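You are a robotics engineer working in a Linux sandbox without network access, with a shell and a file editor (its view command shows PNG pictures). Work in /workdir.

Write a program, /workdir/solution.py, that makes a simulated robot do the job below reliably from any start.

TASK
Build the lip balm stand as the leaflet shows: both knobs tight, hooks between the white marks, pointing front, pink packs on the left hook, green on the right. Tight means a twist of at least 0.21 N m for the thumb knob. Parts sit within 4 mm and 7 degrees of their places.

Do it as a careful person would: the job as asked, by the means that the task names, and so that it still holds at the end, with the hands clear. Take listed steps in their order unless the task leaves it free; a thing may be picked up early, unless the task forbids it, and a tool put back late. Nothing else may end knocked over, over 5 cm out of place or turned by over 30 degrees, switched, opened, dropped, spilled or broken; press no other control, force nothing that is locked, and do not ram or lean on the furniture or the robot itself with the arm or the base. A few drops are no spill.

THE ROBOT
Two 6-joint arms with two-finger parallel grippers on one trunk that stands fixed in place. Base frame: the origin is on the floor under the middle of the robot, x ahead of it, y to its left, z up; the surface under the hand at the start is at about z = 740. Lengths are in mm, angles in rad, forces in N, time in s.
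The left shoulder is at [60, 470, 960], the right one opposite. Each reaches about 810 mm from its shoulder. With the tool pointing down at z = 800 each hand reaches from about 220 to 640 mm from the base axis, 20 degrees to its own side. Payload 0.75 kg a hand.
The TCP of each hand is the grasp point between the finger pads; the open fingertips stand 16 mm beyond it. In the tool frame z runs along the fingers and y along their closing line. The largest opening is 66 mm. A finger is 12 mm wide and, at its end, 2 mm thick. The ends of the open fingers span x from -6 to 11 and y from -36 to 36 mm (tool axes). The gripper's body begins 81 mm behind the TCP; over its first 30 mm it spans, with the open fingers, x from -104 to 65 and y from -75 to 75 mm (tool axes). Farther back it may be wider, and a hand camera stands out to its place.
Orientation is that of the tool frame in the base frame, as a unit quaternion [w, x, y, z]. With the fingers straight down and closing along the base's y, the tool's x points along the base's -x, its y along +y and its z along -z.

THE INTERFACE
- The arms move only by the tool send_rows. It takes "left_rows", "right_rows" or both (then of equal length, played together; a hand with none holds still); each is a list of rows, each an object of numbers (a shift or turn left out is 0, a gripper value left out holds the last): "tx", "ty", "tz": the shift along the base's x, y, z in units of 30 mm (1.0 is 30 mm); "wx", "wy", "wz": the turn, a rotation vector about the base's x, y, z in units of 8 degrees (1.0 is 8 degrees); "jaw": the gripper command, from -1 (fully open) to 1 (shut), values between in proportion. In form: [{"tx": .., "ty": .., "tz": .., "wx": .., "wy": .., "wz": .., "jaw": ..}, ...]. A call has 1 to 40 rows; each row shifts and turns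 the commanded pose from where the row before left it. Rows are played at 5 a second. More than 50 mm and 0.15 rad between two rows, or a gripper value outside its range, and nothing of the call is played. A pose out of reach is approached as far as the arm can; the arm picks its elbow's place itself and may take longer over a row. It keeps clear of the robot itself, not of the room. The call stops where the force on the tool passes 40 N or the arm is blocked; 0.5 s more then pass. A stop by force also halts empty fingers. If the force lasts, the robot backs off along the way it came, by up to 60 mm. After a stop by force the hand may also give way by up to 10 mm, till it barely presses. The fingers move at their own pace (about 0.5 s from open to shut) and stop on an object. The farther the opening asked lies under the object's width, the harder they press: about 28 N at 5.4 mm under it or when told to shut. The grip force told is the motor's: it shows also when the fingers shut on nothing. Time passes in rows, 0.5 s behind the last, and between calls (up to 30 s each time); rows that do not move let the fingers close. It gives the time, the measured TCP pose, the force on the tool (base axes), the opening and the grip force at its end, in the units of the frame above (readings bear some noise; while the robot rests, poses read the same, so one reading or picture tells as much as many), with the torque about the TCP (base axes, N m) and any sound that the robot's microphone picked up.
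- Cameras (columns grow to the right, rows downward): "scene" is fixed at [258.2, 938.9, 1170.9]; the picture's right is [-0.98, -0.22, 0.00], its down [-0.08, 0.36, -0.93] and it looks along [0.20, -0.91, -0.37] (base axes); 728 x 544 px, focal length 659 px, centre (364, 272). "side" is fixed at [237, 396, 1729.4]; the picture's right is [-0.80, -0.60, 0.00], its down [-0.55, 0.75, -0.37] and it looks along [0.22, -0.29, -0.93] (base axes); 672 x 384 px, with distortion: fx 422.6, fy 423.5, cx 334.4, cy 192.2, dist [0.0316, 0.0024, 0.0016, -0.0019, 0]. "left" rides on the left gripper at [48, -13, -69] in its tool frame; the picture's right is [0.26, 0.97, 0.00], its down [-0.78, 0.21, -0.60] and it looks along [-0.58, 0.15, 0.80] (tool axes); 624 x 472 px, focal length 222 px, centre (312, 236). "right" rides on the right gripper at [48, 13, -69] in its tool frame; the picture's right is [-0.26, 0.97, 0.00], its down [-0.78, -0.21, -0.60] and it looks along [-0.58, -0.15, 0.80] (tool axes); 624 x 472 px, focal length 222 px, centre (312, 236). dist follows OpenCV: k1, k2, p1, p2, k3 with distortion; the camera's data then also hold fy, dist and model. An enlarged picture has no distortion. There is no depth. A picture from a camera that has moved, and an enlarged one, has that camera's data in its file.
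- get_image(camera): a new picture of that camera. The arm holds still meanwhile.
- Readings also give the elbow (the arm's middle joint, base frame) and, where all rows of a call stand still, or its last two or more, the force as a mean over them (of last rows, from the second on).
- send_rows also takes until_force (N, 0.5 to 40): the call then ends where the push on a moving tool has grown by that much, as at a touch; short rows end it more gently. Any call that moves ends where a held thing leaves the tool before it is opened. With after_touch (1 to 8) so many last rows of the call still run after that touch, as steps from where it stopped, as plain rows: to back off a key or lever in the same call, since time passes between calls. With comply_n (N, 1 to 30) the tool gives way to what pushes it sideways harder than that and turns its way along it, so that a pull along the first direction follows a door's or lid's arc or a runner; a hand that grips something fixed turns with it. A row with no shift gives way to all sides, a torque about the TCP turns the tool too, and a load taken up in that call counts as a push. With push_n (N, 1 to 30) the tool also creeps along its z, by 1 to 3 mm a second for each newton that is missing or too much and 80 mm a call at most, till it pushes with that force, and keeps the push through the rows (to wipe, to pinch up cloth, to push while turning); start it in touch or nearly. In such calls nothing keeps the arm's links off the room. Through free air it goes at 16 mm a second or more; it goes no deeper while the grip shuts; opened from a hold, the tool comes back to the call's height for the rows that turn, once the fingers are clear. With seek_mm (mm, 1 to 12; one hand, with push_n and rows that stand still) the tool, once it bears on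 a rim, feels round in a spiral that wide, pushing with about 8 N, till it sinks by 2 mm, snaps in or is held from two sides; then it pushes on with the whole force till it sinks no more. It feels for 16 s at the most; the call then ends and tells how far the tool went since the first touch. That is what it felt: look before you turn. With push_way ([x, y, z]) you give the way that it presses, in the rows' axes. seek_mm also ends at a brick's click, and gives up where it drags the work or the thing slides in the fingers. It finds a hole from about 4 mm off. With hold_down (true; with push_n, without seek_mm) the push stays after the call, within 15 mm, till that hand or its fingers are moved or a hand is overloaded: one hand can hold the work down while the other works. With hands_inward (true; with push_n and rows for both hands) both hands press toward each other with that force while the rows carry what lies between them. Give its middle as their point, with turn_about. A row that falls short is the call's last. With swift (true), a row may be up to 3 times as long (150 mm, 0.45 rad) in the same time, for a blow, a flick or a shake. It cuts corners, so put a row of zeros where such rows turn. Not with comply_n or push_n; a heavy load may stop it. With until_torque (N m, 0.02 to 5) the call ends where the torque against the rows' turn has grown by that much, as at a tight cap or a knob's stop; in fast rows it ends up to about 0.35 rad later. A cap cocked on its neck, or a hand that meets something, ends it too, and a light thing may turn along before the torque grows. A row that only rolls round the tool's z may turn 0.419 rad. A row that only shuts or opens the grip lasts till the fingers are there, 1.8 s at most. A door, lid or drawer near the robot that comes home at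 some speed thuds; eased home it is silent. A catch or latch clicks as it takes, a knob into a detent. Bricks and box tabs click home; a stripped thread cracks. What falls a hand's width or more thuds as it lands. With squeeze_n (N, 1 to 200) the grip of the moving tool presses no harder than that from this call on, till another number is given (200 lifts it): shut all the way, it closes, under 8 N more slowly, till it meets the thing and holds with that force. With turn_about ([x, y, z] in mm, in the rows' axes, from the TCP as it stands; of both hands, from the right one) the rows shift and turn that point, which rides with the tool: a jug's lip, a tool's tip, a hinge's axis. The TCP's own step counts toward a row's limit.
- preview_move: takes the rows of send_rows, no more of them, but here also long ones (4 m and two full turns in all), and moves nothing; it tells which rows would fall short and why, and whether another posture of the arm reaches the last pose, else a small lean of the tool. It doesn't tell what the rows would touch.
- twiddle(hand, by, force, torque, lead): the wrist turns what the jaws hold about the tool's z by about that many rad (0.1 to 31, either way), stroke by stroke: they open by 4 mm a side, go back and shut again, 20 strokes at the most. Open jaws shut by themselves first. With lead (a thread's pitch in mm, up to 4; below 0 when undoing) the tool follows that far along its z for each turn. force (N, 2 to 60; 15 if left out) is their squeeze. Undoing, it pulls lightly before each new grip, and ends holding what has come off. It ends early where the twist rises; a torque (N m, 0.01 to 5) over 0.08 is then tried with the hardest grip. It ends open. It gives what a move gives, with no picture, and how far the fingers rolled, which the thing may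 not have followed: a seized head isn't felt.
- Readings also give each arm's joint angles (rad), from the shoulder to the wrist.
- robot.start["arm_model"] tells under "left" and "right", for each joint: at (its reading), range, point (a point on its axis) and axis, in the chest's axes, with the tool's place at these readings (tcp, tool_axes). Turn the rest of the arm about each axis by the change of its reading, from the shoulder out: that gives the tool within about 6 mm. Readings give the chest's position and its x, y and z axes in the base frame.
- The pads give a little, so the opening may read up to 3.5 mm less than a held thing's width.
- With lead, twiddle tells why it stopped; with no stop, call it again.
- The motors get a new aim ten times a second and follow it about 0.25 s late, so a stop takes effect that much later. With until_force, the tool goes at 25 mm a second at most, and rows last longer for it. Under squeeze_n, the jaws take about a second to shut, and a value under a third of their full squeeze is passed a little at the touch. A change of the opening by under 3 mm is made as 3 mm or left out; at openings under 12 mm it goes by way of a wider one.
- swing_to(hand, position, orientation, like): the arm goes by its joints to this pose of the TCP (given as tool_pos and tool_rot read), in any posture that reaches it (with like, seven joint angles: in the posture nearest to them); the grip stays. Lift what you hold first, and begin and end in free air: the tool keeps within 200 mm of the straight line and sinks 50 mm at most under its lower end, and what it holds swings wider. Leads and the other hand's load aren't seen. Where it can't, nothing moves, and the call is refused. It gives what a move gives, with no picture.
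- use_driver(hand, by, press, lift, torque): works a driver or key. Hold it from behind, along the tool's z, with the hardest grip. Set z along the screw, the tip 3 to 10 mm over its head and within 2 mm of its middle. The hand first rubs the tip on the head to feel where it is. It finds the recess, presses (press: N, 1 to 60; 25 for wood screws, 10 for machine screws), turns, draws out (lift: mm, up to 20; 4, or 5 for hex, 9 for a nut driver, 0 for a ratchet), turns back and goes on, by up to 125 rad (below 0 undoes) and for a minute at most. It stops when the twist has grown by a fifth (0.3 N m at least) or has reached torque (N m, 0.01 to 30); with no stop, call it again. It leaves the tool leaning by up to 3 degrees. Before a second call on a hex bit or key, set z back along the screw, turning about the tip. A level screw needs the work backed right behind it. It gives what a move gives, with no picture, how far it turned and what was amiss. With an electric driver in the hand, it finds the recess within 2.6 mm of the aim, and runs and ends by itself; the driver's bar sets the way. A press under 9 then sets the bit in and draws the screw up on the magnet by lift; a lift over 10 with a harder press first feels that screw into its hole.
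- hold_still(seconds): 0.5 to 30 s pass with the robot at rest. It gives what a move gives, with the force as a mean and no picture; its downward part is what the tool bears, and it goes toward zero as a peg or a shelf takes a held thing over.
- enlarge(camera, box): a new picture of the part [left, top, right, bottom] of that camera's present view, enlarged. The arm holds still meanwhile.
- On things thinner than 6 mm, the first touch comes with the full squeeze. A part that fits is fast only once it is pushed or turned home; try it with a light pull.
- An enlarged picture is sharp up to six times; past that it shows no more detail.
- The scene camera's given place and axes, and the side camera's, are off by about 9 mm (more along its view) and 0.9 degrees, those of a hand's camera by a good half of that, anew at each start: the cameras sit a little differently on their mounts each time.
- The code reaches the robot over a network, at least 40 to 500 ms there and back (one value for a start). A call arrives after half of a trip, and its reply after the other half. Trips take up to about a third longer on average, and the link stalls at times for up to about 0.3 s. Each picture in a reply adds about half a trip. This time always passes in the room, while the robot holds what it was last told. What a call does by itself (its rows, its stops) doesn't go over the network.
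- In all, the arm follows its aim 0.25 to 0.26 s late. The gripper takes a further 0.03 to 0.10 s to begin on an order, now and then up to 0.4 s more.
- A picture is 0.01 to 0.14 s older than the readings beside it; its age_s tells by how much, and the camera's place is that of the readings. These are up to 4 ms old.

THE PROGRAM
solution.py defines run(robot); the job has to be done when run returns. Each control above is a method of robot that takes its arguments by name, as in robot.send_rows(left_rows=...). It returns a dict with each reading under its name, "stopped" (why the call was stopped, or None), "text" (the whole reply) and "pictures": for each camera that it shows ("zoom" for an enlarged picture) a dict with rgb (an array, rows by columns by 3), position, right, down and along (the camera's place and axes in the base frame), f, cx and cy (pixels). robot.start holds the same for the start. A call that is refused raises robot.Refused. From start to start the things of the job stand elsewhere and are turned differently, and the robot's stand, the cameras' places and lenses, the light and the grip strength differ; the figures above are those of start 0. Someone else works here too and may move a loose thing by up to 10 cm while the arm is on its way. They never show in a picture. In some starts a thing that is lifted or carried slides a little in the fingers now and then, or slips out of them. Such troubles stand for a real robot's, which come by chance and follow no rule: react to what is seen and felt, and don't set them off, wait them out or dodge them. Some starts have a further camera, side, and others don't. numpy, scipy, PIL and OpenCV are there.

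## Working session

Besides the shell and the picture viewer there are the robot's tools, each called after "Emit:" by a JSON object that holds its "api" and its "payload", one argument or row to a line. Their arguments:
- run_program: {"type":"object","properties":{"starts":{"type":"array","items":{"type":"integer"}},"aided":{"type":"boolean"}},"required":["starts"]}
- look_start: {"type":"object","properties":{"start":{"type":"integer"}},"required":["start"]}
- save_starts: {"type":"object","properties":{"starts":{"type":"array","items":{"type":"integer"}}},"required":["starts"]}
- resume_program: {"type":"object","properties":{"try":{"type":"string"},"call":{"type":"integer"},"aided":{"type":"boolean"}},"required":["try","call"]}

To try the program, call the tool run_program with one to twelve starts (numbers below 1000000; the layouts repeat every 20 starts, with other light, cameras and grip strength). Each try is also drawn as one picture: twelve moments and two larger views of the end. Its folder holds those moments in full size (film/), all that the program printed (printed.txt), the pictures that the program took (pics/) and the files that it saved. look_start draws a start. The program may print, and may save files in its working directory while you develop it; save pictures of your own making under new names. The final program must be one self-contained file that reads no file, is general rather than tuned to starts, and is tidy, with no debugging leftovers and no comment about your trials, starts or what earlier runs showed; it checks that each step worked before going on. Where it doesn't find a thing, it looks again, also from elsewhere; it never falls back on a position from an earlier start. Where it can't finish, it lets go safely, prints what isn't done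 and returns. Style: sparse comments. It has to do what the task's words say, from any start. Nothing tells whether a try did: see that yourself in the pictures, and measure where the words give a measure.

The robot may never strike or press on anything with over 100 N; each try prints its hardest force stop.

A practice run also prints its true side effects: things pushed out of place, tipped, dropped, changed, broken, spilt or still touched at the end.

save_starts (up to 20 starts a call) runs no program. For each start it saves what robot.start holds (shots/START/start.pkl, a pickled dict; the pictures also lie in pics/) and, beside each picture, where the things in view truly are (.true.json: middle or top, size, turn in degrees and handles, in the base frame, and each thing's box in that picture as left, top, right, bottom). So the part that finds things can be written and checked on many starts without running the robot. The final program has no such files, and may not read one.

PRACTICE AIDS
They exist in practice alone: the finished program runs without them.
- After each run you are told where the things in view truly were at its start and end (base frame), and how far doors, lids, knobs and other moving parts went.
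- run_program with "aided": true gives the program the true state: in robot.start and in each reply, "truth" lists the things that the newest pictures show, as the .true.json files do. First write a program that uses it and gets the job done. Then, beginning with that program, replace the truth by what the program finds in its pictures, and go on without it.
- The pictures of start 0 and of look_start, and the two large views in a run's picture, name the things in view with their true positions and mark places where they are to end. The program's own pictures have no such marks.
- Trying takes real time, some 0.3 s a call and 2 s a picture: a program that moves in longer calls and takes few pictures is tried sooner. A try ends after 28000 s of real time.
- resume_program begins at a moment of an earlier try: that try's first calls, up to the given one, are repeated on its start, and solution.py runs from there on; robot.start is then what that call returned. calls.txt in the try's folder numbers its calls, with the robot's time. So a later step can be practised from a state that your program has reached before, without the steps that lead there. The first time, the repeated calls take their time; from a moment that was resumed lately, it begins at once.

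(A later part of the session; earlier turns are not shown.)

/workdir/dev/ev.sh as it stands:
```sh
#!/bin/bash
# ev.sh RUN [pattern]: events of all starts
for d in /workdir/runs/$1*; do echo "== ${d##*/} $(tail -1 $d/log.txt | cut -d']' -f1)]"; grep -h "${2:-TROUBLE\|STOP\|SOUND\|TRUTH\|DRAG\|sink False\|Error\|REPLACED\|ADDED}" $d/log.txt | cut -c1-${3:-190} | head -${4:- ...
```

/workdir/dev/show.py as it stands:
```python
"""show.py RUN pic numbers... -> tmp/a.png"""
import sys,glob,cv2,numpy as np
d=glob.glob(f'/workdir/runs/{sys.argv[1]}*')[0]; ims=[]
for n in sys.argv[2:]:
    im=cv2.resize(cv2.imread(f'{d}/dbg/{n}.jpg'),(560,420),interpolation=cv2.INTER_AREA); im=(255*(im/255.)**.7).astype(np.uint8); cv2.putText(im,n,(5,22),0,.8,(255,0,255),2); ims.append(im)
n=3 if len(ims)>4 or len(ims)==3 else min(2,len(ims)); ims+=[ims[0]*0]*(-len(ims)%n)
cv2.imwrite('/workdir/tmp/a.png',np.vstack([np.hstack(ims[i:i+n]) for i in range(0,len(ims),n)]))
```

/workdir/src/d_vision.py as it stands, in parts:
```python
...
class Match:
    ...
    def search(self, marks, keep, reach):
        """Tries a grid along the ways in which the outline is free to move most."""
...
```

Emit:
{"api": "run_program", "payload": {
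  "starts": [1,4,7,10,12,19],
  "aided": true
}}

```text
start 1: the program ran to its end; ended at 1252 s after 774 calls; force stops 0; side effects: none; picture: runs/024_start1/film.png
truly, at the start (base frame, mm): stand foot middle [520.0, 158.0, 764.0], turned 9.0 degrees; square post middle [517.0, 313.0, 748.0], turned -86.0 degrees; square post middle [512.0, 410.0, 748.0], turned -80.0 degrees; cross bar middle [357.0, 138.0, 750.0], turned -89.0 degrees; display hook middle [528.0, -57.0, 787.0], turned -71.0 degrees; lip balm pack middle [340.0, -123.0, 801.0], turned -71.0 degrees; lip balm pack middle [430.0, -181.0, 801.0], turned -71.0 degrees; display hook middle [556.0, -137.0, 787.0], turned -71.0 degrees; lip balm pack middle [368.0, -203.0, 801.0], turned -71.0 degrees; lip balm pack middle [402.0, -102.0, 801.0], turned -71.0 degrees; thumb knob middle [332.0, 334.0, 750.0], turned 84.0 degrees; thumb knob middle [322.0, 393.0, 750.0], turned 113.0 degrees; parts block middle [469.0, -123.0, 768.0], turned -71.0 degrees; lotion pump middle [398.0, 484.0, 815.0], turned 0.0 degrees; lotion pump middle [473.0, 484.0, 815.0], turned 0.0 degrees; lotion pump middle [548.0, 484.0, 815.0], turned 0.0 degrees
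truly, at the end (base frame, mm): stand foot middle [520.0, 157.0, 764.0], turned 9.0 degrees; square post middle [419.0, 172.0, 864.0], turned -83.0 degrees; square post middle [613.0, 202.0, 864.0], turned -83.0 degrees; cross bar middle [515.0, 186.0, 952.0], turned -171.0 degrees; display hook middle [465.0, 163.0, 755.0], turned 132.0 degrees; lip balm pack middle [562.0, 164.0, 776.0], turned -82.0 degrees; lip balm pack middle [429.0, -179.0, 801.0], turned -70.0 degrees; display hook middle [563.0, 150.0, 953.0], turned 9.0 degrees; lip balm pack middle [369.0, -201.0, 801.0], turned -70.0 degrees; lip balm pack middle [401.0, -100.0, 801.0], turned -70.0 degrees; thumb knob middle [419.0, 172.0, 972.0], turned 67.0 degrees; thumb knob middle [613.0, 202.0, 972.0], turned -94.0 degrees; lotion pump middle [398.0, 484.0, 815.0], turned 0.0 degrees; lotion pump middle [473.0, 484.0, 815.0], turned 0.0 degrees; lotion pump middle [548.0, 484.0, 815.0], turned 0.0 degrees; pump rack middle [473.0, 490.0, 785.0], turned -90.0 degrees
Trying again: the hook isn't where it should be
Trying again: the pink isn't where it should be
Trying again: the pink isn't where it should be
Trying again: the pink isn't where it should be
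Trying again: the pink isn't where it should be
Trying again: the pink isn't where it should be
Trying again: the pink isn't where it should be
Not done: rear pink pack, rear green pack, front pink pack, front green pack

start 4: the program ran to its end; ended at 1643 s after 993 calls; force stops 0; side effects: none; picture: runs/024_start4/film.png
truly, at the start (base frame, mm): stand foot middle [510.0, 170.0, 764.0], turned 95.0 degrees; square post middle [520.0, 315.0, 748.0], turned -90.0 degrees; square post middle [491.0, 412.0, 748.0], turned -88.0 degrees; cross bar middle [323.0, 33.0, 750.0], turned -100.0 degrees; display hook middle [634.0, -105.0, 787.0], turned -112.0 degrees; lip balm pack middle [449.0, -32.0, 801.0], turned -112.0 degrees; lip balm pack middle [478.0, -134.0, 801.0], turned -112.0 degrees; display hook middle [603.0, -183.0, 787.0], turned -112.0 degrees; lip balm pack middle [418.0, -110.0, 801.0], turned -112.0 degrees; lip balm pack middle [510.0, -56.0, 801.0], turned -112.0 degrees; thumb knob middle [315.0, 268.0, 750.0], turned 70.0 degrees; thumb knob middle [325.0, 346.0, 750.0], turned 85.0 degrees; parts block middle [547.0, -116.0, 768.0], turned -112.0 degrees
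truly, at the end (base frame, mm): stand foot middle [449.0, 173.0, 764.0], turned 124.0 degrees; square post middle [479.0, 75.0, 864.0], turned -148.0 degrees; square post middle [370.0, 237.0, 864.0], turned -56.0 degrees; cross bar middle [425.0, 156.0, 952.0], turned -56.0 degrees; display hook middle [438.0, 214.0, 953.0], turned 124.0 degrees; lip balm pack middle [448.0, -33.0, 801.0], turned -113.0 degrees; lip balm pack middle [472.0, 136.0, 905.0], turned 124.0 degrees; display hook middle [484.0, 145.0, 953.0], turned 124.0 degrees; lip balm pack middle [426.0, 206.0, 905.0], turned 124.0 degrees; lip balm pack middle [451.0, 222.0, 905.0], turned 122.0 degrees; thumb knob middle [370.0, 237.0, 972.0], turned 111.0 degrees; thumb knob middle [479.0, 75.0, 972.0], turned -54.0 degrees; lotion pump middle [398.0, 484.0, 815.0], turned 0.0 degrees; lotion pump middle [473.0, 484.0, 815.0], turned 0.0 degrees; lotion pump middle [548.0, 484.0, 815.0], turned 0.0 degrees; pump rack middle [473.0, 490.0, 785.0], turned -90.0 degrees
Trying again: no way to handle the pink
Trying again: no way to handle the pink
Trying again: no way to handle the pink
Trying again: no way to handle the pink
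Trying again: the straight way is out of reach
Trying again: the pink isn't where it should be
Trying again: the pink isn't where it should be
Trying again: the pink isn't where it should be
Trying again: the pink isn't where it should be
Trying again: the pink isn't where it should be
Trying again: the pink isn't where it should be
Trying again: the pink isn't where it should be
Not done: front pink pack

start 7: the program ran to its end; ended at 1338 s after 826 calls; force stops 1, the hardest at 40 N; side effects: wj knob0 is still touched; picture: runs/024_start7/film.png
truly, at the start (base frame, mm): stand foot middle [548.0, 169.0, 764.0], turned -92.0 degrees; square post middle [520.0, 315.0, 748.0], turned -90.0 degrees; square post middle [495.0, 390.0, 748.0], turned -96.0 degrees; cross bar middle [350.0, 153.0, 750.0], turned -58.0 degrees; display hook middle [556.0, -22.0, 787.0], turned -94.0 degrees; lip balm pack middle [358.0, -10.0, 801.0], turned -94.0 degrees; lip balm pack middle [418.0, -98.0, 801.0], turned -94.0 degrees; display hook middle [551.0, -106.0, 787.0], turned -94.0 degrees; lip balm pack middle [353.0, -94.0, 801.0], turned -94.0 degrees; lip balm pack middle [423.0, -14.0, 801.0], turned -94.0 degrees; thumb knob middle [337.0, 292.0, 750.0], turned 111.0 degrees; thumb knob middle [317.0, 417.0, 750.0], turned 104.0 degrees; lotion pump middle [398.0, 484.0, 815.0], turned 0.0 degrees; lotion pump middle [473.0, 484.0, 815.0], turned 0.0 degrees; lotion pump middle [548.0, 484.0, 815.0], turned 0.0 degrees; pump rack middle [473.0, 490.0, 785.0], turned -90.0 degrees
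truly, at the end (base frame, mm): stand foot middle [557.0, 172.0, 764.0], turned -97.0 degrees; square post middle [601.0, 263.0, 867.0], turned -97.0 degrees; square post middle [576.0, 69.0, 864.0], turned -98.0 degrees; cross bar middle [590.0, 165.0, 954.0], turned -98.0 degrees; display hook middle [616.0, 135.0, 754.0], turned 82.0 degrees; lip balm pack middle [355.0, -9.0, 801.0], turned -93.0 degrees; lip balm pack middle [416.0, -96.0, 801.0], turned -93.0 degrees; display hook middle [542.0, 128.0, 955.0], turned -98.0 degrees; lip balm pack middle [351.0, -93.0, 801.0], turned -93.0 degrees; lip balm pack middle [420.0, -12.0, 801.0], turned -93.0 degrees; thumb knob middle [603.0, 261.0, 976.0], turned -108.0 degrees; thumb knob middle [577.0, 67.0, 973.0], turned -45.0 degrees; lotion pump middle [548.0, 484.0, 815.0], turned 0.0 degrees; stand leaflet middle [754.0, 202.0, 873.0], turned -87.0 degrees; lotion pump middle [473.0, 484.0, 815.0], turned 0.0 degrees; lotion pump middle [398.0, 484.0, 815.0], turned 0.0 degrees
Trying again: the post isn't where it should be
Trying again: the straight way is out of reach
Trying again: the straight way is out of reach
Trying again: the straight way is out of reach
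Trying again: the straight way is out of reach
Trying again: the straight way is out of reach
Trying again: the straight way is out of reach
Trying again: the straight way is out of reach
ne 6, in run
    new(robot).run()
    ~~~~~~~~~~~~~~^^
  File "/workdir/src/j_main.py", line 148, in run
    self.world.park(arm)
    ~~~~~~~~~~~~~~~^^^^^
  File "/workdir/dev/run.py", line 11, in g
    r=f(s,*a,**k); after(s,r,*a,**k); return r
  File "/workdir/src/f_world.py", line 120, in park
    raise Trouble("the %s arm can't withdraw" % arm.hand)
a_base.Trouble: the left arm can't withdraw

start 10: the program ran to its end; ended at 1446 s after 768 calls; force stops 0; side effects: none; picture: runs/024_start10/film.png
truly, at the start (base frame, mm): stand foot middle [578.0, 20.0, 764.0], turned 91.0 degrees; square post middle [569.0, 176.0, 748.0], turned -88.0 degrees; square post middle [570.0, 265.0, 748.0], turned -81.0 degrees; cross bar middle [405.0, 23.0, 750.0], turned -70.0 degrees; display hook middle [694.0, -224.0, 787.0], turned -94.0 degrees; lip balm pack middle [496.0, -211.0, 801.0], turned -94.0 degrees; lip balm pack middle [555.0, -299.0, 801.0], turned -94.0 degrees; display hook middle [689.0, -307.0, 787.0], turned -94.0 degrees; lip balm pack middle [490.0, -294.0, 801.0], turned -94.0 degrees; lip balm pack middle [561.0, -215.0, 801.0], turned -94.0 degrees; thumb knob middle [377.0, 161.0, 750.0], turned 92.0 degrees; thumb knob middle [419.0, 258.0, 750.0], turned 62.0 degrees; lotion pump middle [448.0, 334.0, 815.0], turned 0.0 degrees; parts block middle [615.0, -261.0, 768.0], turned -94.0 degrees; lotion pump middle [523.0, 334.0, 815.0], turned 0.0 degrees
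truly, at the end (base frame, mm): stand foot middle [585.0, 16.0, 764.0], turned 95.0 degrees; square post middle [546.0, 111.0, 864.0], turned -85.0 degrees; square post middle [562.0, -83.0, 864.0], turned 95.0 degrees; cross bar middle [553.0, 14.0, 952.0], turned -85.0 degrees; display hook middle [694.0, -224.0, 787.0], turned -94.0 degrees; lip balm pack middle [496.0, -211.0, 801.0], turned -94.0 degrees; lip balm pack middle [555.0, -299.0, 801.0], turned -94.0 degrees; display hook middle [689.0, -307.0, 787.0], turned -94.0 degrees; lip balm pack middle [490.0, -294.0, 801.0], turned -94.0 degrees; lip balm pack middle [561.0, -215.0, 801.0], turned -94.0 degrees; thumb knob middle [560.0, -83.0, 973.0], turned 166.0 degrees; thumb knob middle [545.0, 111.0, 973.0], turned -60.0 degrees; lotion pump middle [448.0, 334.0, 815.0], turned 0.0 degrees; lotion pump middle [523.0, 334.0, 815.0], turned 0.0 degrees; pump rack middle [523.0, 340.0, 785.0], turned -90.0 degrees; lotion pump middle [598.0, 334.0, 815.0], turned 0.0 degrees
Trying again: the foot isn't where it should be
Trying again: the foot isn't where it should be
Trying again: the foot isn't where it should be
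Trying again: the foot isn't where it should be
Trying again: the foot isn't where it should be
Trying again: the foot isn't where it should be
Trying again: the foot isn't where it should be
Not done: left hook, right hook, rear pink pack, rear green pack, front pink pack, front green pack

start 12: the program ran to its end; ended at 1551 s after 919 calls; force stops 2, the hardest at 40 N; side effects: none; picture: runs/024_start12/film.png
truly, at the start (base frame, mm): stand foot middle [489.0, -2.0, 764.0], turned -97.0 degrees; square post middle [544.0, 166.0, 748.0], turned -98.0 degrees; square post middle [495.0, 253.0, 748.0], turned -93.0 degrees; cross bar middle [372.0, 13.0, 750.0], turned -90.0 degrees; display hook middle [532.0, -207.0, 787.0], turned -85.0 degrees; lip balm pack middle [334.0, -224.0, 801.0], turned -85.0 degrees; lip balm pack middle [406.0, -302.0, 801.0], turned -85.0 degrees; display hook middle [539.0, -291.0, 787.0], turned -85.0 degrees; lip balm pack middle [341.0, -308.0, 801.0], turned -85.0 degrees; lip balm pack middle [398.0, -219.0, 801.0], turned -85.0 degrees; thumb knob middle [308.0, 173.0, 750.0], turned 162.0 degrees; thumb knob middle [335.0, 277.0, 750.0], turned -90.0 degrees; parts block middle [459.0, -256.0, 768.0], turned -85.0 degrees; lotion pump middle [398.0, 334.0, 815.0], turned 0.0 degrees; lotion pump middle [473.0, 334.0, 815.0], turned 0.0 degrees; lotion pump middle [548.0, 334.0, 815.0], turned 0.0 degrees
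truly, at the end (base frame, mm): stand foot middle [459.0, 129.0, 764.0], turned -113.0 degrees; square post middle [447.0, 27.0, 864.0], turned 66.0 degrees; square post middle [524.0, 207.0, 864.0], turned -113.0 degrees; cross bar middle [485.0, 117.0, 952.0], turned -113.0 degrees; display hook middle [429.0, 93.0, 953.0], turned -113.0 degrees; lip balm pack middle [334.0, -227.0, 801.0], turned -84.0 degrees; lip balm pack middle [477.0, 168.0, 904.0], turned -113.0 degrees; display hook middle [463.0, 174.0, 953.0], turned -113.0 degrees; lip balm pack middle [342.0, -310.0, 801.0], turned -84.0 degrees; lip balm pack middle [441.0, 88.0, 905.0], turned -112.0 degrees; thumb knob middle [447.0, 28.0, 972.0], turned -128.0 degrees; thumb knob middle [524.0, 207.0, 972.0], turned 89.0 degrees; lotion pump middle [398.0, 334.0, 815.0], turned 0.0 degrees; lotion pump middle [473.0, 334.0, 815.0], turned 0.0 degrees; lotion pump middle [548.0, 334.0, 815.0], turned 0.0 degrees; pump rack middle [473.0, 340.0, 785.0], turned -90.0 degrees
Trying again: the foot isn't where it should be
Trying again: the straight way is out of reach
Trying again: the pink isn't where it should be
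Trying again: the green isn't where it should be
Trying again: the green isn't where it should be
Trying again: the green isn't where it should be
Trying again: the green isn't where it should be
Trying again: the green isn't where it should be
Trying again: the green isn't where it should be
Not done: front pink pack, front green pack

start 19: the program ran to its end; ended at 312 s after 197 calls; force stops 0; side effects: none; picture: runs/024_start19/film.png
truly, at the start (base frame, mm): stand foot middle [479.0, 165.0, 764.0], turned -178.0 degrees; square post middle [485.0, 284.0, 748.0], turned -96.0 degrees; square post middle [481.0, 410.0, 748.0], turned -84.0 degrees; cross bar middle [272.0, 171.0, 750.0], turned -89.0 degrees; display hook middle [521.0, -64.0, 787.0], turned -79.0 degrees; lip balm pack middle [326.0, -102.0, 801.0], turned -79.0 degrees; lip balm pack middle [406.0, -172.0, 801.0], turned -79.0 degrees; display hook middle [537.0, -146.0, 787.0], turned -79.0 degrees; lip balm pack middle [342.0, -185.0, 801.0], turned -79.0 degrees; lip balm pack middle [390.0, -90.0, 801.0], turned -79.0 degrees; thumb knob middle [303.0, 343.0, 750.0], turned 94.0 degrees; thumb knob middle [267.0, 418.0, 750.0], turned -124.0 degrees; lotion pump middle [423.0, 484.0, 815.0], turned 0.0 degrees; lotion pump middle [348.0, 484.0, 815.0], turned 0.0 degrees; lotion pump middle [498.0, 484.0, 815.0], turned 0.0 degrees; stand leaflet middle [713.0, 240.0, 873.0], turned -89.0 degrees
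truly, at the end (base frame, mm): stand foot middle [479.0, 165.0, 764.0], turned -178.0 degrees; square post middle [578.0, 138.0, 864.0], turned -87.0 degrees; square post middle [406.0, 66.0, 756.0], turned -88.0 degrees; cross bar middle [272.0, 171.0, 750.0], turned -89.0 degrees; display hook middle [521.0, -64.0, 787.0], turned -79.0 degrees; lip balm pack middle [326.0, -102.0, 801.0], turned -79.0 degrees; lip balm pack middle [406.0, -172.0, 801.0], turned -79.0 degrees; display hook middle [537.0, -146.0, 787.0], turned -79.0 degrees; lip balm pack middle [342.0, -185.0, 801.0], turned -79.0 degrees; lip balm pack middle [390.0, -90.0, 801.0], turned -79.0 degrees; thumb knob middle [303.0, 343.0, 750.0], turned 94.0 degrees; thumb knob middle [267.0, 418.0, 750.0], turned -124.0 degrees; lotion pump middle [348.0, 484.0, 815.0], turned 0.0 degrees; lotion pump middle [423.0, 484.0, 815.0], turned 0.0 degrees; lotion pump middle [498.0, 484.0, 815.0], turned 0.0 degrees; pump rack middle [423.0, 490.0, 785.0], turned -90.0 degrees
Trying again: the post isn't where it should be
Trying again: the post isn't where it should be
Trying again: the post isn't where it should be
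Trying again: the post isn't where it should be
Trying again: the post isn't where it should be
Trying again: the post isn't where it should be
Trying again: the post isn't where it should be
Not done: right post, cross bar, left knob, right knob, left hook, right hook, rear pink pack, rear green pack, front pink pack, front green pack
```

```bash
cd /workdir; dev/ev.sh 024
```

```text
== 024_start1 [774 t1252 c68]
[571 t929 c40] SOUND heard: thud
[657 t1076 c50] TROUBLE the hook isn't where it should be | survey < slide_pack < set_pack < mount < advance < advance
[665 t1087 c50] TRUTH moved display hook [466.0, 163.0, 755.0] 132.0 9 [24.0, 99.0, 23.0]
[692 t1128 c55] TROUBLE the pink isn't where it should be | survey < misfit < finish < advance < advance
[698 t1136 c56] TRUTH moved display hook [465.0, 163.0, 755.0] 132.0 9 [24.0, 99.0, 23.0]
[698 t1136 c56] TRUTH moved lip balm pack [562.0, 164.0, 776.0] -82.0 90 [52.0, 19.0, 115.0]
[698 t1136 c56] TRUTH moved pump rack [473.0, 490.0, 785.0] -90.0 0 [64.0, 230.0, 90.0]
[698 t1136 c56] REPLACED block
[708 t1148 c58] TROUBLE the pink isn't where it should be | survey < misfit < finish < advance < advance
[714 t1156 c59] TRUTH moved display hook [465.0, 163.0, 755.0] 132.0 9 [24.0, 99.0, 23.0]
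[714 t1156 c59] TRUTH moved lip balm pack [562.0, 164.0, 776.0] -82.0 90 [52.0, 19.0, 115.0]
[714 t1156 c59] TRUTH moved lip balm pack [429.0, -179.0, 801.0] -70.0 4 [52.0, 19.0, 115.0]
== 024_start10 [768 t1446 c58]
[40 t76 c9]  sink False [-1.5 -0.1 40.8 | -0.3 0.5 -0.0]
[52 t99 c10]  sink False [-1.3 -0.3 40.1 | 0.0 0.3 -0.4]
[442 t818 c33]  sink False [-1.3 1.2 15.5 | 0.2 -0.2 0.3]
[453 t841 c34]  sink False [-1.1 -0.4 13.2 | 0.1 -0.3 -0.2]
[663 t1229 c45] DRAG [577.8  19.1 740. ] 90.9 ('left', array([98., 30., 62.]), array([ 0.3, -0.7, -0.6]), array([0.92, 0.38, 0.  ]), '[534.5 107.4 740.1] 97.0')
[669 t1240 c45] TROUBLE the foot isn't where it should be | survey < drag < arrange_foot < advance < advance
[677 t1260 c47] TRUTH moved pump rack [523.0, 340.0, 785.0] -90.0 0 [64.0, 230.0, 90.0]
[680 t1260 c48] DRAG [577.8  19.2 740. ] 90.9 ('left', array([98., 30., 62.]), array([ 0.3, -0.7, -0.6]), array([0.92, 0.38, 0.  ]), '[534.5 107.4 740. ] 97.0')
[686 t1276 c48] TROUBLE the foot isn't where it should be | survey < drag < arrange_foot < advance < advance
[693 t1292 c49] TRUTH moved pump rack [523.0, 340.0, 785.0] -90.0 0 [64.0, 230.0, 90.0]
[696 t1292 c49] DRAG [577.8  19.1 740.1] 90.9 ('left', array([98., 30., 62.]), array([ 0.3, -0.7, -0.6]), array([0.92, 0.38, 0.  ]), '[534.5 107.4 740. ] 97.0')
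[702 t1308 c50] TROUBLE the foot isn't where it should be | survey < drag < arrange_foot < advance < advance
== 024_start12 [919 t1551 c81]
[628 t1034 c44] DRAG [489.7  -2.2 740. ] -97.0 ('right', array([98., 30., 62.]), array([-0.3,  0.7, -0.6]), array([-0.92, -0.38,  0.  ]), '[468.   93.7 740. ] -103.1')
[634 t1051 c44] STOP send_rows stopped in row 7 (right hand): the force on the tool passed its limit at 40 N (the readings are from after the stop); the commanded pose is now the measured on
[637 t1055 c44] DRAGGED [489.3  -0.3 740. ] -97.2
[637 t1055 c44] DRAG [489.3  -0.3 740. ] -97.2 ('right', array([98., 30., 62.]), array([-0.3,  0.7, -0.6]), array([-0.92, -0.38,  0.  ]), '[468.   95.7 740. ] -103.3')
[642 t1062 c45] STOP send_rows stopped in row 8 (right hand): the force on the tool passed its limit at 40 N (the readings are from after the stop); the commanded pose is now the measured on
[645 t1066 c45] DRAGGED [487.2   4.7 740. ] -97.9
[645 t1066 c45] DRAG [487.2   4.7 740. ] -97.9 ('right', array([98., 30., 62.]), array([-0.3,  0.7, -0.6]), array([-0.92, -0.38,  0.  ]), '[467.1 100.9 740. ] -104.0')
[659 t1088 c46] TROUBLE the foot isn't where it should be | survey < drag < arrange_foot < advance < advance
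[666 t1103 c47] TRUTH moved stand foot [459.0, 129.0, 764.0] -113.0 0 [232.0, 150.0, 48.0]
[666 t1103 c47] TRUTH moved square post [448.0, 27.0, 864.0] 66.0 0 [16.0, 16.0, 224.0]
[666 t1103 c47] TRUTH moved square post [524.0, 207.0, 864.0] -113.0 0 [16.0, 16.0, 224.0]
[666 t1103 c47] TRUTH moved cross bar [486.0, 116.0, 952.0] -113.0 0 [217.0, 20.0, 20.0]
== 024_start19 [197 t312 c26]
[69 t113 c11]  sink False [1.3 -0.4 42.6 | -0.4 -0.1 0.2]
[96 t159 c14] TROUBLE the post isn't where it should be | survey < misfit < finish < advance < advance
[103 t170 c14] TRUTH moved square post [406.0, 66.0, 756.0] -88.0 96 [16.0, 16.0, 224.0]
[103 t170 c14] TRUTH moved pump rack [423.0, 490.0, 785.0] -90.0 0 [64.0, 230.0, 90.0]
[114 t188 c17] TROUBLE the post isn't where it should be | survey < misfit < finish < advance < advance
[120 t198 c17] TRUTH moved square post [406.0, 66.0, 756.0] -88.0 96 [16.0, 16.0, 224.0]
[120 t198 c17] TRUTH moved pump rack [423.0, 490.0, 785.0] -90.0 0 [64.0, 230.0, 90.0]
[130 t210 c19] TROUBLE the post isn't where it should be | survey < misfit < finish < advance < advance
[136 t219 c19] TRUTH moved square post [406.0, 66.0, 756.0] -88.0 96 [16.0, 16.0, 224.0]
[136 t219 c19] TRUTH moved pump rack [423.0, 490.0, 785.0] -90.0 0 [64.0, 230.0, 90.0]
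[146 t231 c20] TROUBLE the post isn't where it should be | survey < misfit < finish < advance < advance
[152 t242 c21] TRUTH moved square post [406.0, 66.0, 756.0] -88.0 96 [16.0, 16.0, 224.0]
== 024_start4 [993 t1642 c92]
[654 t1032 c51] TROUBLE no way to handle the pink | fetch < mount < advance < advance
[661 t1043 c51] TRUTH moved pump rack [473.0, 490.0, 785.0] -90.0 0 [64.0, 230.0, 90.0]
[664 t1043 c52] TROUBLE no way to handle the pink | fetch < mount < advance < advance
[669 t1049 c52] TRUTH moved pump rack [473.0, 490.0, 785.0] -90.0 0 [64.0, 230.0, 90.0]
[672 t1049 c53] TROUBLE no way to handle the pink | fetch < mount < advance < advance
[677 t1055 c53] TRUTH moved pump rack [473.0, 490.0, 785.0] -90.0 0 [64.0, 230.0, 90.0]
[680 t1055 c54] TROUBLE no way to handle the pink | fetch < mount < advance < advance
[685 t1060 c54] TRUTH moved pump rack [473.0, 490.0, 785.0] -90.0 0 [64.0, 230.0, 90.0]
[688 t1060 c54] DRAG [510.5 169.9 740. ] 94.7 ('left', array([98., 30., 62.]), array([ 0.7, -0.3, -0.6]), array([0.38, 0.92, 0.  ]), '[455.3 174.9 740. ] 122.8')
[696 t1083 c55] DRAGGED [450.3 173.4 740. ] 124.3
[816 t1318 c71] TROUBLE the straight way is out of reach | line < grasp < fetch < mount < advance < advance
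[822 t1330 c71] TRUTH moved pump rack [473.0, 490.0, 785.0] -90.0 0 [64.0, 230.0, 90.0]
== 024_start7 ]
[26 t32 c6] TROUBLE the post isn't where it should be | survey < grasp < fetch < mount < advance < advance
[34 t47 c6] TRUTH moved square post [434.0, 355.0, 748.0] -96.0 90 [16.0, 16.0, 224.0]
[34 t47 c6] TRUTH moved pump rack [473.0, 490.0, 785.0] -90.0 0 [64.0, 230.0, 90.0]
[34 t47 c6] REPLACED post
[75 t128 c13]  sink False [3.1 0.9 42.1 | 0.0 -0.5 0.0]
[448 t740 c35]  sink False [-1.1 0.1 12.8 | -0.1 0.0 0.1]
[468 t778 c38]  sink False [-0.9 0.6 11.8 | -0.0 -0.2 -0.2]
[808 t1309 c61] STOP send_rows None w: [214.0, -357.1, 1198.8] left joints allow a turn about the tool's z of: [6.109, 0.0] chest position: [-0.6, 0.1, 960.0] chest axes: [[1.0, 0.0, 0.0005]
[809 t1310 c61] STOP send_rows None w: [214.0, -357.1, 1198.8] left joints allow a turn about the tool's z of: [6.109, 0.0] chest position: [-0.5, 0.2, 960.0] chest axes: [[1.0, 0.0, 0.0004]
[810 t1311 c61] STOP send_rows None w: [214.0, -357.9, 1198.9] left joints allow a turn about the tool's z of: [6.109, 0.0] chest position: [-0.3, 0.1, 960.0] chest axes: [[1.0, 0.0, 0.0001]
[816 t1322 c63] STOP send_rows None w: [175.0, -263.2, 1153.1] left joints allow a turn about the tool's z of: [6.109, 0.0] chest position: [-0.3, 0.1, 960.0] chest axes: [[1.0, 0.0, 0.0001]
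[817 t1323 c63] STOP send_rows None w: [175.0, -263.2, 1153.1] left joints allow a turn about the tool's z of: [6.109, 0.0] chest position: [-0.3, 0.2, 960.0] chest axes: [[1.0, 0.0, 0.0002]
```

```bash
cd /workdir; awk -F'[[ ]' '$2>=52 && $2<=90' runs/024_start19/log.txt | cut -c1-130 | sed 's/ c[0-9]*\]/]/'
```

```text
[52 t75]  settle left [0.1 -2.3 3.3 | 0.1 -0.1 -0.2]
[53 t76]  grip left 0 -> 18.8
[54 t78] plan post 0.8 left at[  0.  -9. 125.] z[0. 1. 0.] y[1. 0. 0.]
[56 t90]  travel left [382. 152. 941.] err [-0.9 0.8 -5.0 | 0.4 0.7 -0.0]
[57 t90]   pic22 left x1.1 foot q0.63 n46 z3.7 d[4.8 1.0 2.6 | -0.2 0.7 -0.3]
[57 t90]   pic22 left x1.1 post q0.73 n246 z2.5 d[2.3 1.8 -0.6 | -1.6 2.8 2.6]
[58 t90]   pic23 right x2.9 foot q0.58 n215 z1.8 d[-0.4 0.2 -0.1 | -0.0 0.1 -0.1]
[58 t90]   pic23 right x2.9 post q0.41 n115 z1.0 d[-0.8 0.3 0.2 | -0.0 0.1 0.1]
[58 t90]  survey post sigma [0.2 0.6 0.6 | 0.4 0.1 0.7]
[59 t90]   pic24 left x3.8 foot q0.43 n149 z1.0 d[-0.0 -0.0 0.0 | -0.0 0.1 0.1]
[59 t90]   pic24 left x3.8 post q0.65 n153 z1.4 d[0.0 0.1 -0.0 | -0.1 0.6 0.4]
[59 t90]  survey post sigma [0.1 0.3 0.4 | 0.4 0.1 0.5]
[63 t97]  settle left [-0.8 0.3 -2.8 | 0.0 0.1 -0.0]
[64 t97]   pic25 left x3.3 foot q0.52 n139 z2.2 d[-0.4 0.8 -0.4 | -0.1 -0.1 -0.0]
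[64 t97]   pic25 left x3.3 post q0.71 n179 z0.5 d[0.0 0.0 -0.0 | -0.0 0.1 0.1]
[64 t97]  survey post sigma [0.1 0.2 0.4 | 0.3 0.1 0.4]
[65 t99]   at [0.4 -2.8 36.9 | -0.9 0.0 0.1] [-8.9, 4.0, 11.1]
[66 t103]   at [2.7 -2.0 36.6 | -0.5 -0.5 -0.0] [-11.3, 2.6, 17.9]
[67 t107]   at [2.3 -1.4 36.3 | -0.4 -0.5 0.1] [-10.2, 2.9, 18.4]
[68 t112]   at [2.8 0.1 35.7 | -0.1 -0.6 0.3] [-10.3, 4.4, 16.9]
[69 t113]  sink False [1.3 -0.4 42.6 | -0.4 -0.1 0.2]
[70 t113]   pic26 right x4.0 foot q0.65 n201 z1.8 d[-0.1 0.1 0.2 | -0.0 0.0 -0.0]
[70 t113]   pic26 right x4.0 post q0.40 n194 z2.5 d[1.0 -0.6 0.2 | -1.4 -0.1 -0.7]
[70 t113]   pic26 right x4.0 post q0.51 n158 z3.1 d[3.2 -16.9 0.6 | -4.0 0.0 -3.2]
[71 t113]   pic27 scene x6.0 foot q0.73 n162 z1.3 d[0.1 -0.0 -0.3 | -0.0 -0.0 -0.0]
[71 t113]   pic27 scene x6.0 post q0.48 n70 z2.8 d[-0.2 2.3 1.1 | 0.5 -0.7 -0.9]
[72 t113]   pic28 left x3.3 foot q0.66 n120 z1.1 d[0.3 0.1 0.0 | -0.0 0.0 0.0]
[72 t113]   pic28 left x3.3 post q0.41 n196 z0.5 d[0.0 -0.0 -0.0 | -0.0 -0.0 -0.1]
[72 t113]  survey post sigma [0.1 0.3 0.2 | 0.6 0.2 0.5]
[76 t119]  settle left [-0.5 0.1 -0.8 | 0.1 0.0 -0.2]
[77 t119]   pic29 left x3.4 foot q0.61 n134 z2.6 d[0.5 -1.1 0.4 | 0.1 0.1 0.1]
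[77 t119]   pic29 left x3.4 post q0.34 n183 z1.0 d[-0.0 0.0 -0.1 | 0.0 -0.1 0.0]
[77 t119]   pic29 left x3.4 post q0.76 n157 z2.5 d[0.9 -8.2 5.9 | -1.9 1.8 -0.1]
[78 t119]   pic30 right x4.0 foot q0.69 n178 z1.2 d[-0.1 -0.0 0.0 | -0.0 0.0 -0.0]
[78 t119]   pic30 right x4.0 post q0.41 n176 z1.6 d[1.1 -1.6 -0.3 | -0.6 -0.3 -0.7]
[78 t119]  survey post sigma [0.1 0.1 0.4 | 0.4 0.1 0.5]
[81 t123]  settle left [-0.3 -0.5 0.2 | -0.1 0.1 0.0]
[82 t123]   pic31 left x3.4 foot q0.50 n145 z1.0 d[-0.1 0.3 -0.2 | -0.0 -0.0 -0.1]
[82 t123]   pic31 left x3.4 post q0.70 n175 z0.8 d[0.1 -0.3 0.3 | -0.2 0.1 0.1]
[82 t123]  survey post sigma [0.1 0.2 0.4 | 0.4 0.1 0.4]
[83 t125]   at [-1.5 -1.0 32.9 | -0.2 0.1 -0.5] [-9.5, 3.7, 6.6]
[84 t129]   at [0.0 0.9 32.9 | 0.1 0.0 0.2] [-10.0, 2.4, 15.0]
[85 t134]   at [1.6 -0.2 32.8 | -0.2 -0.0 0.1] [-9.1, 4.3, 15.5]
[86 t138]   at [-1.2 5.5 21.8 | 1.3 0.4 0.3] [-8.6, 4.5, 5.1]
[87 t140]  sink True [0.7 2.3 -2.0 | 0.2 -0.1 0.2]
[88 t142]  grip left 26.4 -> 26.2
[90 t145]   pic32 left x1.3 foot q0.47 n68 z0.7 d[0.2 0.2 0.1 | -0.1 -0.0 0.0]
[90 t145]   pic32 left x1.3 post q0.32 n151 z0.3 d[-0.4 0.0 -0.2 | 0.1 0.1 -0.2]
```

```bash
cd /workdir; cat > dev/sinks.py <<'E'
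import sys,glob,re
for f in sorted(sum((glob.glob(f'/workdir/runs/{r}*/log.txt') for r in sys.argv[1:]),[])):
    cur=[];name='';last=None
    for l in open(f):
        if 'PLACE ' in l: name=l.split('PLACE ')[1].strip()
        if ' settle ' in l: st=l[l.index('[',1):].split(' |')[0]+']'
        m=re.search(r'   at \[(.*?) \|',l)
        if m and m[1]!=last: cur.append(m[1]); last=m[1]
        if ' sink ' in l:
            if len(cur)>1: print(f.split('/')[-2][9:],name,st,'->','; '.join(cur),l.split('sink ')[1][:1])
            else: print('.',end='')
            cur=[]
E
python dev/sinks.py 024
```

```text
..1 cross bar [-0.0 0.3 -0.8] -> 0.9 -1.2 30.0; -2.2 -0.2 20.3 T
.1 right knob [-0.3 0.2 -2.0] -> 0.9 -0.7 3.2; -0.4 1.3 -0.9 T
1 left hook [0.1 0.5 -0.6] -> 1.0 0.6 17.2; 0.3 -1.9 8.1 T
1 right hook [0.3 -1.2 -1.3] -> 2.8 -2.7 14.9; -1.4 -0.6 11.4 T
10 right post [0.9 0.4 1.5] -> 3.2 0.2 42.0; 2.0 -2.0 41.8; 2.7 -2.4 41.2; 1.3 -2.0 40.5 F
10 right post [0.8 0.4 2.2] -> 2.5 -1.1 42.5; 3.0 -3.1 41.7; 1.4 -2.1 41.0; 2.0 -3.2 40.2 F
....10 left knob [0.3 -0.3 -0.9] -> -0.4 0.3 6.4; -0.0 0.2 6.2; 0.7 0.0 6.4; -0.8 0.4 6.4 F
10 left knob [0.3 -0.1 2.0] -> -0.4 0.4 6.6; 1.3 0.4 6.5; 1.1 -0.2 6.4; -0.2 -0.6 6.6 F
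..12 right post [0.3 -0.2 -0.8] -> 1.7 0.8 33.7; -3.6 -0.9 20.4 T
......19 right post [-0.8 0.3 -2.8] -> 0.4 -2.8 36.9; 2.7 -2.0 36.6; 2.3 -1.4 36.3; 2.8 0.1 35.7 F
19 right post [-0.3 -0.5 0.2] -> -1.5 -1.0 32.9; 0.0 0.9 32.9; 1.6 -0.2 32.8; -1.2 5.5 21.8 T
4 left post [0.6 0.7 -1.5] -> 1.7 -1.8 37.6; 2.5 -1.7 37.1; -2.0 4.3 19.9 T
......7 right post [-0.5 0.4 0.7] -> 4.0 0.5 42.1; 6.5 -1.2 42.3; 4.7 -0.9 41.6; 5.3 -1.9 41.5 F
....7 right knob [-0.5 0.4 -0.1] -> 2.6 -1.9 6.5; -0.6 0.8 6.6; -2.6 2.1 6.7; -1.4 2.1 6.7 F
7 right knob [0.2 0.9 0.5] -> 1.3 1.6 6.5; -2.2 2.9 6.4; -1.6 2.3 6.6; -2.1 2.4 6.5 F
.7 right hook [0.3 0.8 -1.8] -> 0.2 1.6 15.6; -1.1 -3.3 -1.5 T
7 left hook [-1.1 0.6 -4.7] -> 0.5 0.1 16.9; -0.8 0.2 10.6 T
```

```bash
cd /workdir; awk -F'[[ ]' '$2>=55 && $2<=88' runs/024_start7/log.txt | cut -c1-110 | sed 's/ c[0-9]*\]/]/' | grep -v "foot q"
```

```text
[55 t80]  travel left [563.  71. 955.] err [-1.4 0.4 -2.1 | 0.3 0.2 -0.2]
[56 t80]   pic23 scene x2.6 post q0.80 n221 z2.3 d[-3.1 -5.9 -3.3 | -1.2 -1.0 0.4]
[57 t80]   pic24 left x1.2 post q0.65 n255 z3.6 d[0.8 -2.7 1.2 | 0.1 -0.4 0.9]
[57 t80]  survey post sigma [0.4 1.1 0.3 | 0.2 0.1 0.7]
[58 t80]   pic25 scene x6.0 post q0.73 n103 z1.1 d[-0.1 -0.0 0.1 | 0.0 0.0 0.1]
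[60 t92]  travel right [333.  76. 888.] err [-1.1 -1.5 2.1 | 0.0 -0.1 -0.1]
[61 t92]   pic26 right x5.7 post q0.79 n160 z3.4 d[-2.2 -2.4 -0.2 | 0.1 -0.1 0.0]
[61 t92]  survey post sigma [0.2 0.2 0.2 | 0.2 0.1 0.4]
[63 t104]  park right
[66 t108]  settle left [0.1 -0.5 -0.7 | -0.3 -0.1 0.5]
[67 t108]   pic27 scene x6.0 post q0.73 n188 z3.7 d[-0.5 1.7 -0.2 | -0.0 0.1 0.2]
[67 t108]  survey post sigma [0.2 0.5 0.2 | 0.2 0.1 0.4]
[69 t111]  settle left [-0.5 0.4 0.7 | 0.4 0.1 -0.1]
[70 t111]   pic28 scene x6.0 post q0.55 n180 z2.5 d[0.2 -0.3 -0.2 | -0.0 0.1 -0.0]
[70 t111]  survey post sigma [0.2 0.5 0.3 | 0.2 0.1 0.3]
[71 t114]   at [4.0 0.5 42.1 | 0.3 -1.1 -0.3] [-2.8, 3.0, 9.4]
[72 t118]   at [6.5 -1.2 42.3 | 0.2 -1.2 -0.4] [1.7, -2.8, 13.7]
[73 t122]   at [4.7 -0.9 41.6 | 0.8 -1.1 -1.0] [1.6, -5.4, 12.4]
[74 t127]   at [5.3 -1.9 41.5 | 0.8 -1.5 -1.0] [3.4, -6.7, 12.9]
[75 t128]  sink False [3.1 0.9 42.1 | 0.0 -0.5 0.0]
[76 t128]   pic29 scene x6.0 post q0.83 n187 z2.7 d[-1.0 3.3 0.6 | -0.5 -0.7 2.8]
[77 t128]   pic30 left x1.6 post q0.71 n279 z3.2 d[0.4 -0.1 0.5 | -0.3 -0.2 0.6]
[78 t134]  travel right [304.  28. 917.] err [1.6 -0.5 -2.4 | -0.3 0.1 0.2]
[79 t134]   pic31 right x6.0 post q0.80 n185 z3.1 d[1.1 0.1 0.7 | -0.2 -0.2 0.3]
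[79 t134]  survey post sigma [0.2 0.2 0.1 | 0.2 0.2 0.3]
[82 t138]  settle left [0.5 0.5 -0.3 | -0.0 0.1 0.1]
[83 t138]   pic32 right x6.0 post q0.86 n179 z0.9 d[0.1 -0.2 -0.3 | 0.0 -0.1 0.1]
[83 t138]  survey post sigma [0.2 0.1 0.2 | 0.1 0.2 0.3]
[84 t140]   at [-1.7 0.6 27.3 | 0.1 0.0 -0.0] [-2.6, 5.7, 3.0]
[84 t140]   at [-1.7 0.6 27.3 | 0.1 0.0 -0.0] [-2.6, 5.7, 3.0]
[85 t143]  sink True [0.2 0.4 1.0 | 0.2 0.0 -0.3]
[86 t145]  grip left 26.2 -> 26.2
[87 t150]  park right
```

```bash
cd /workdir; python dev/show.py 024_start7 26 28 29 31
```

```text
(no output)
```

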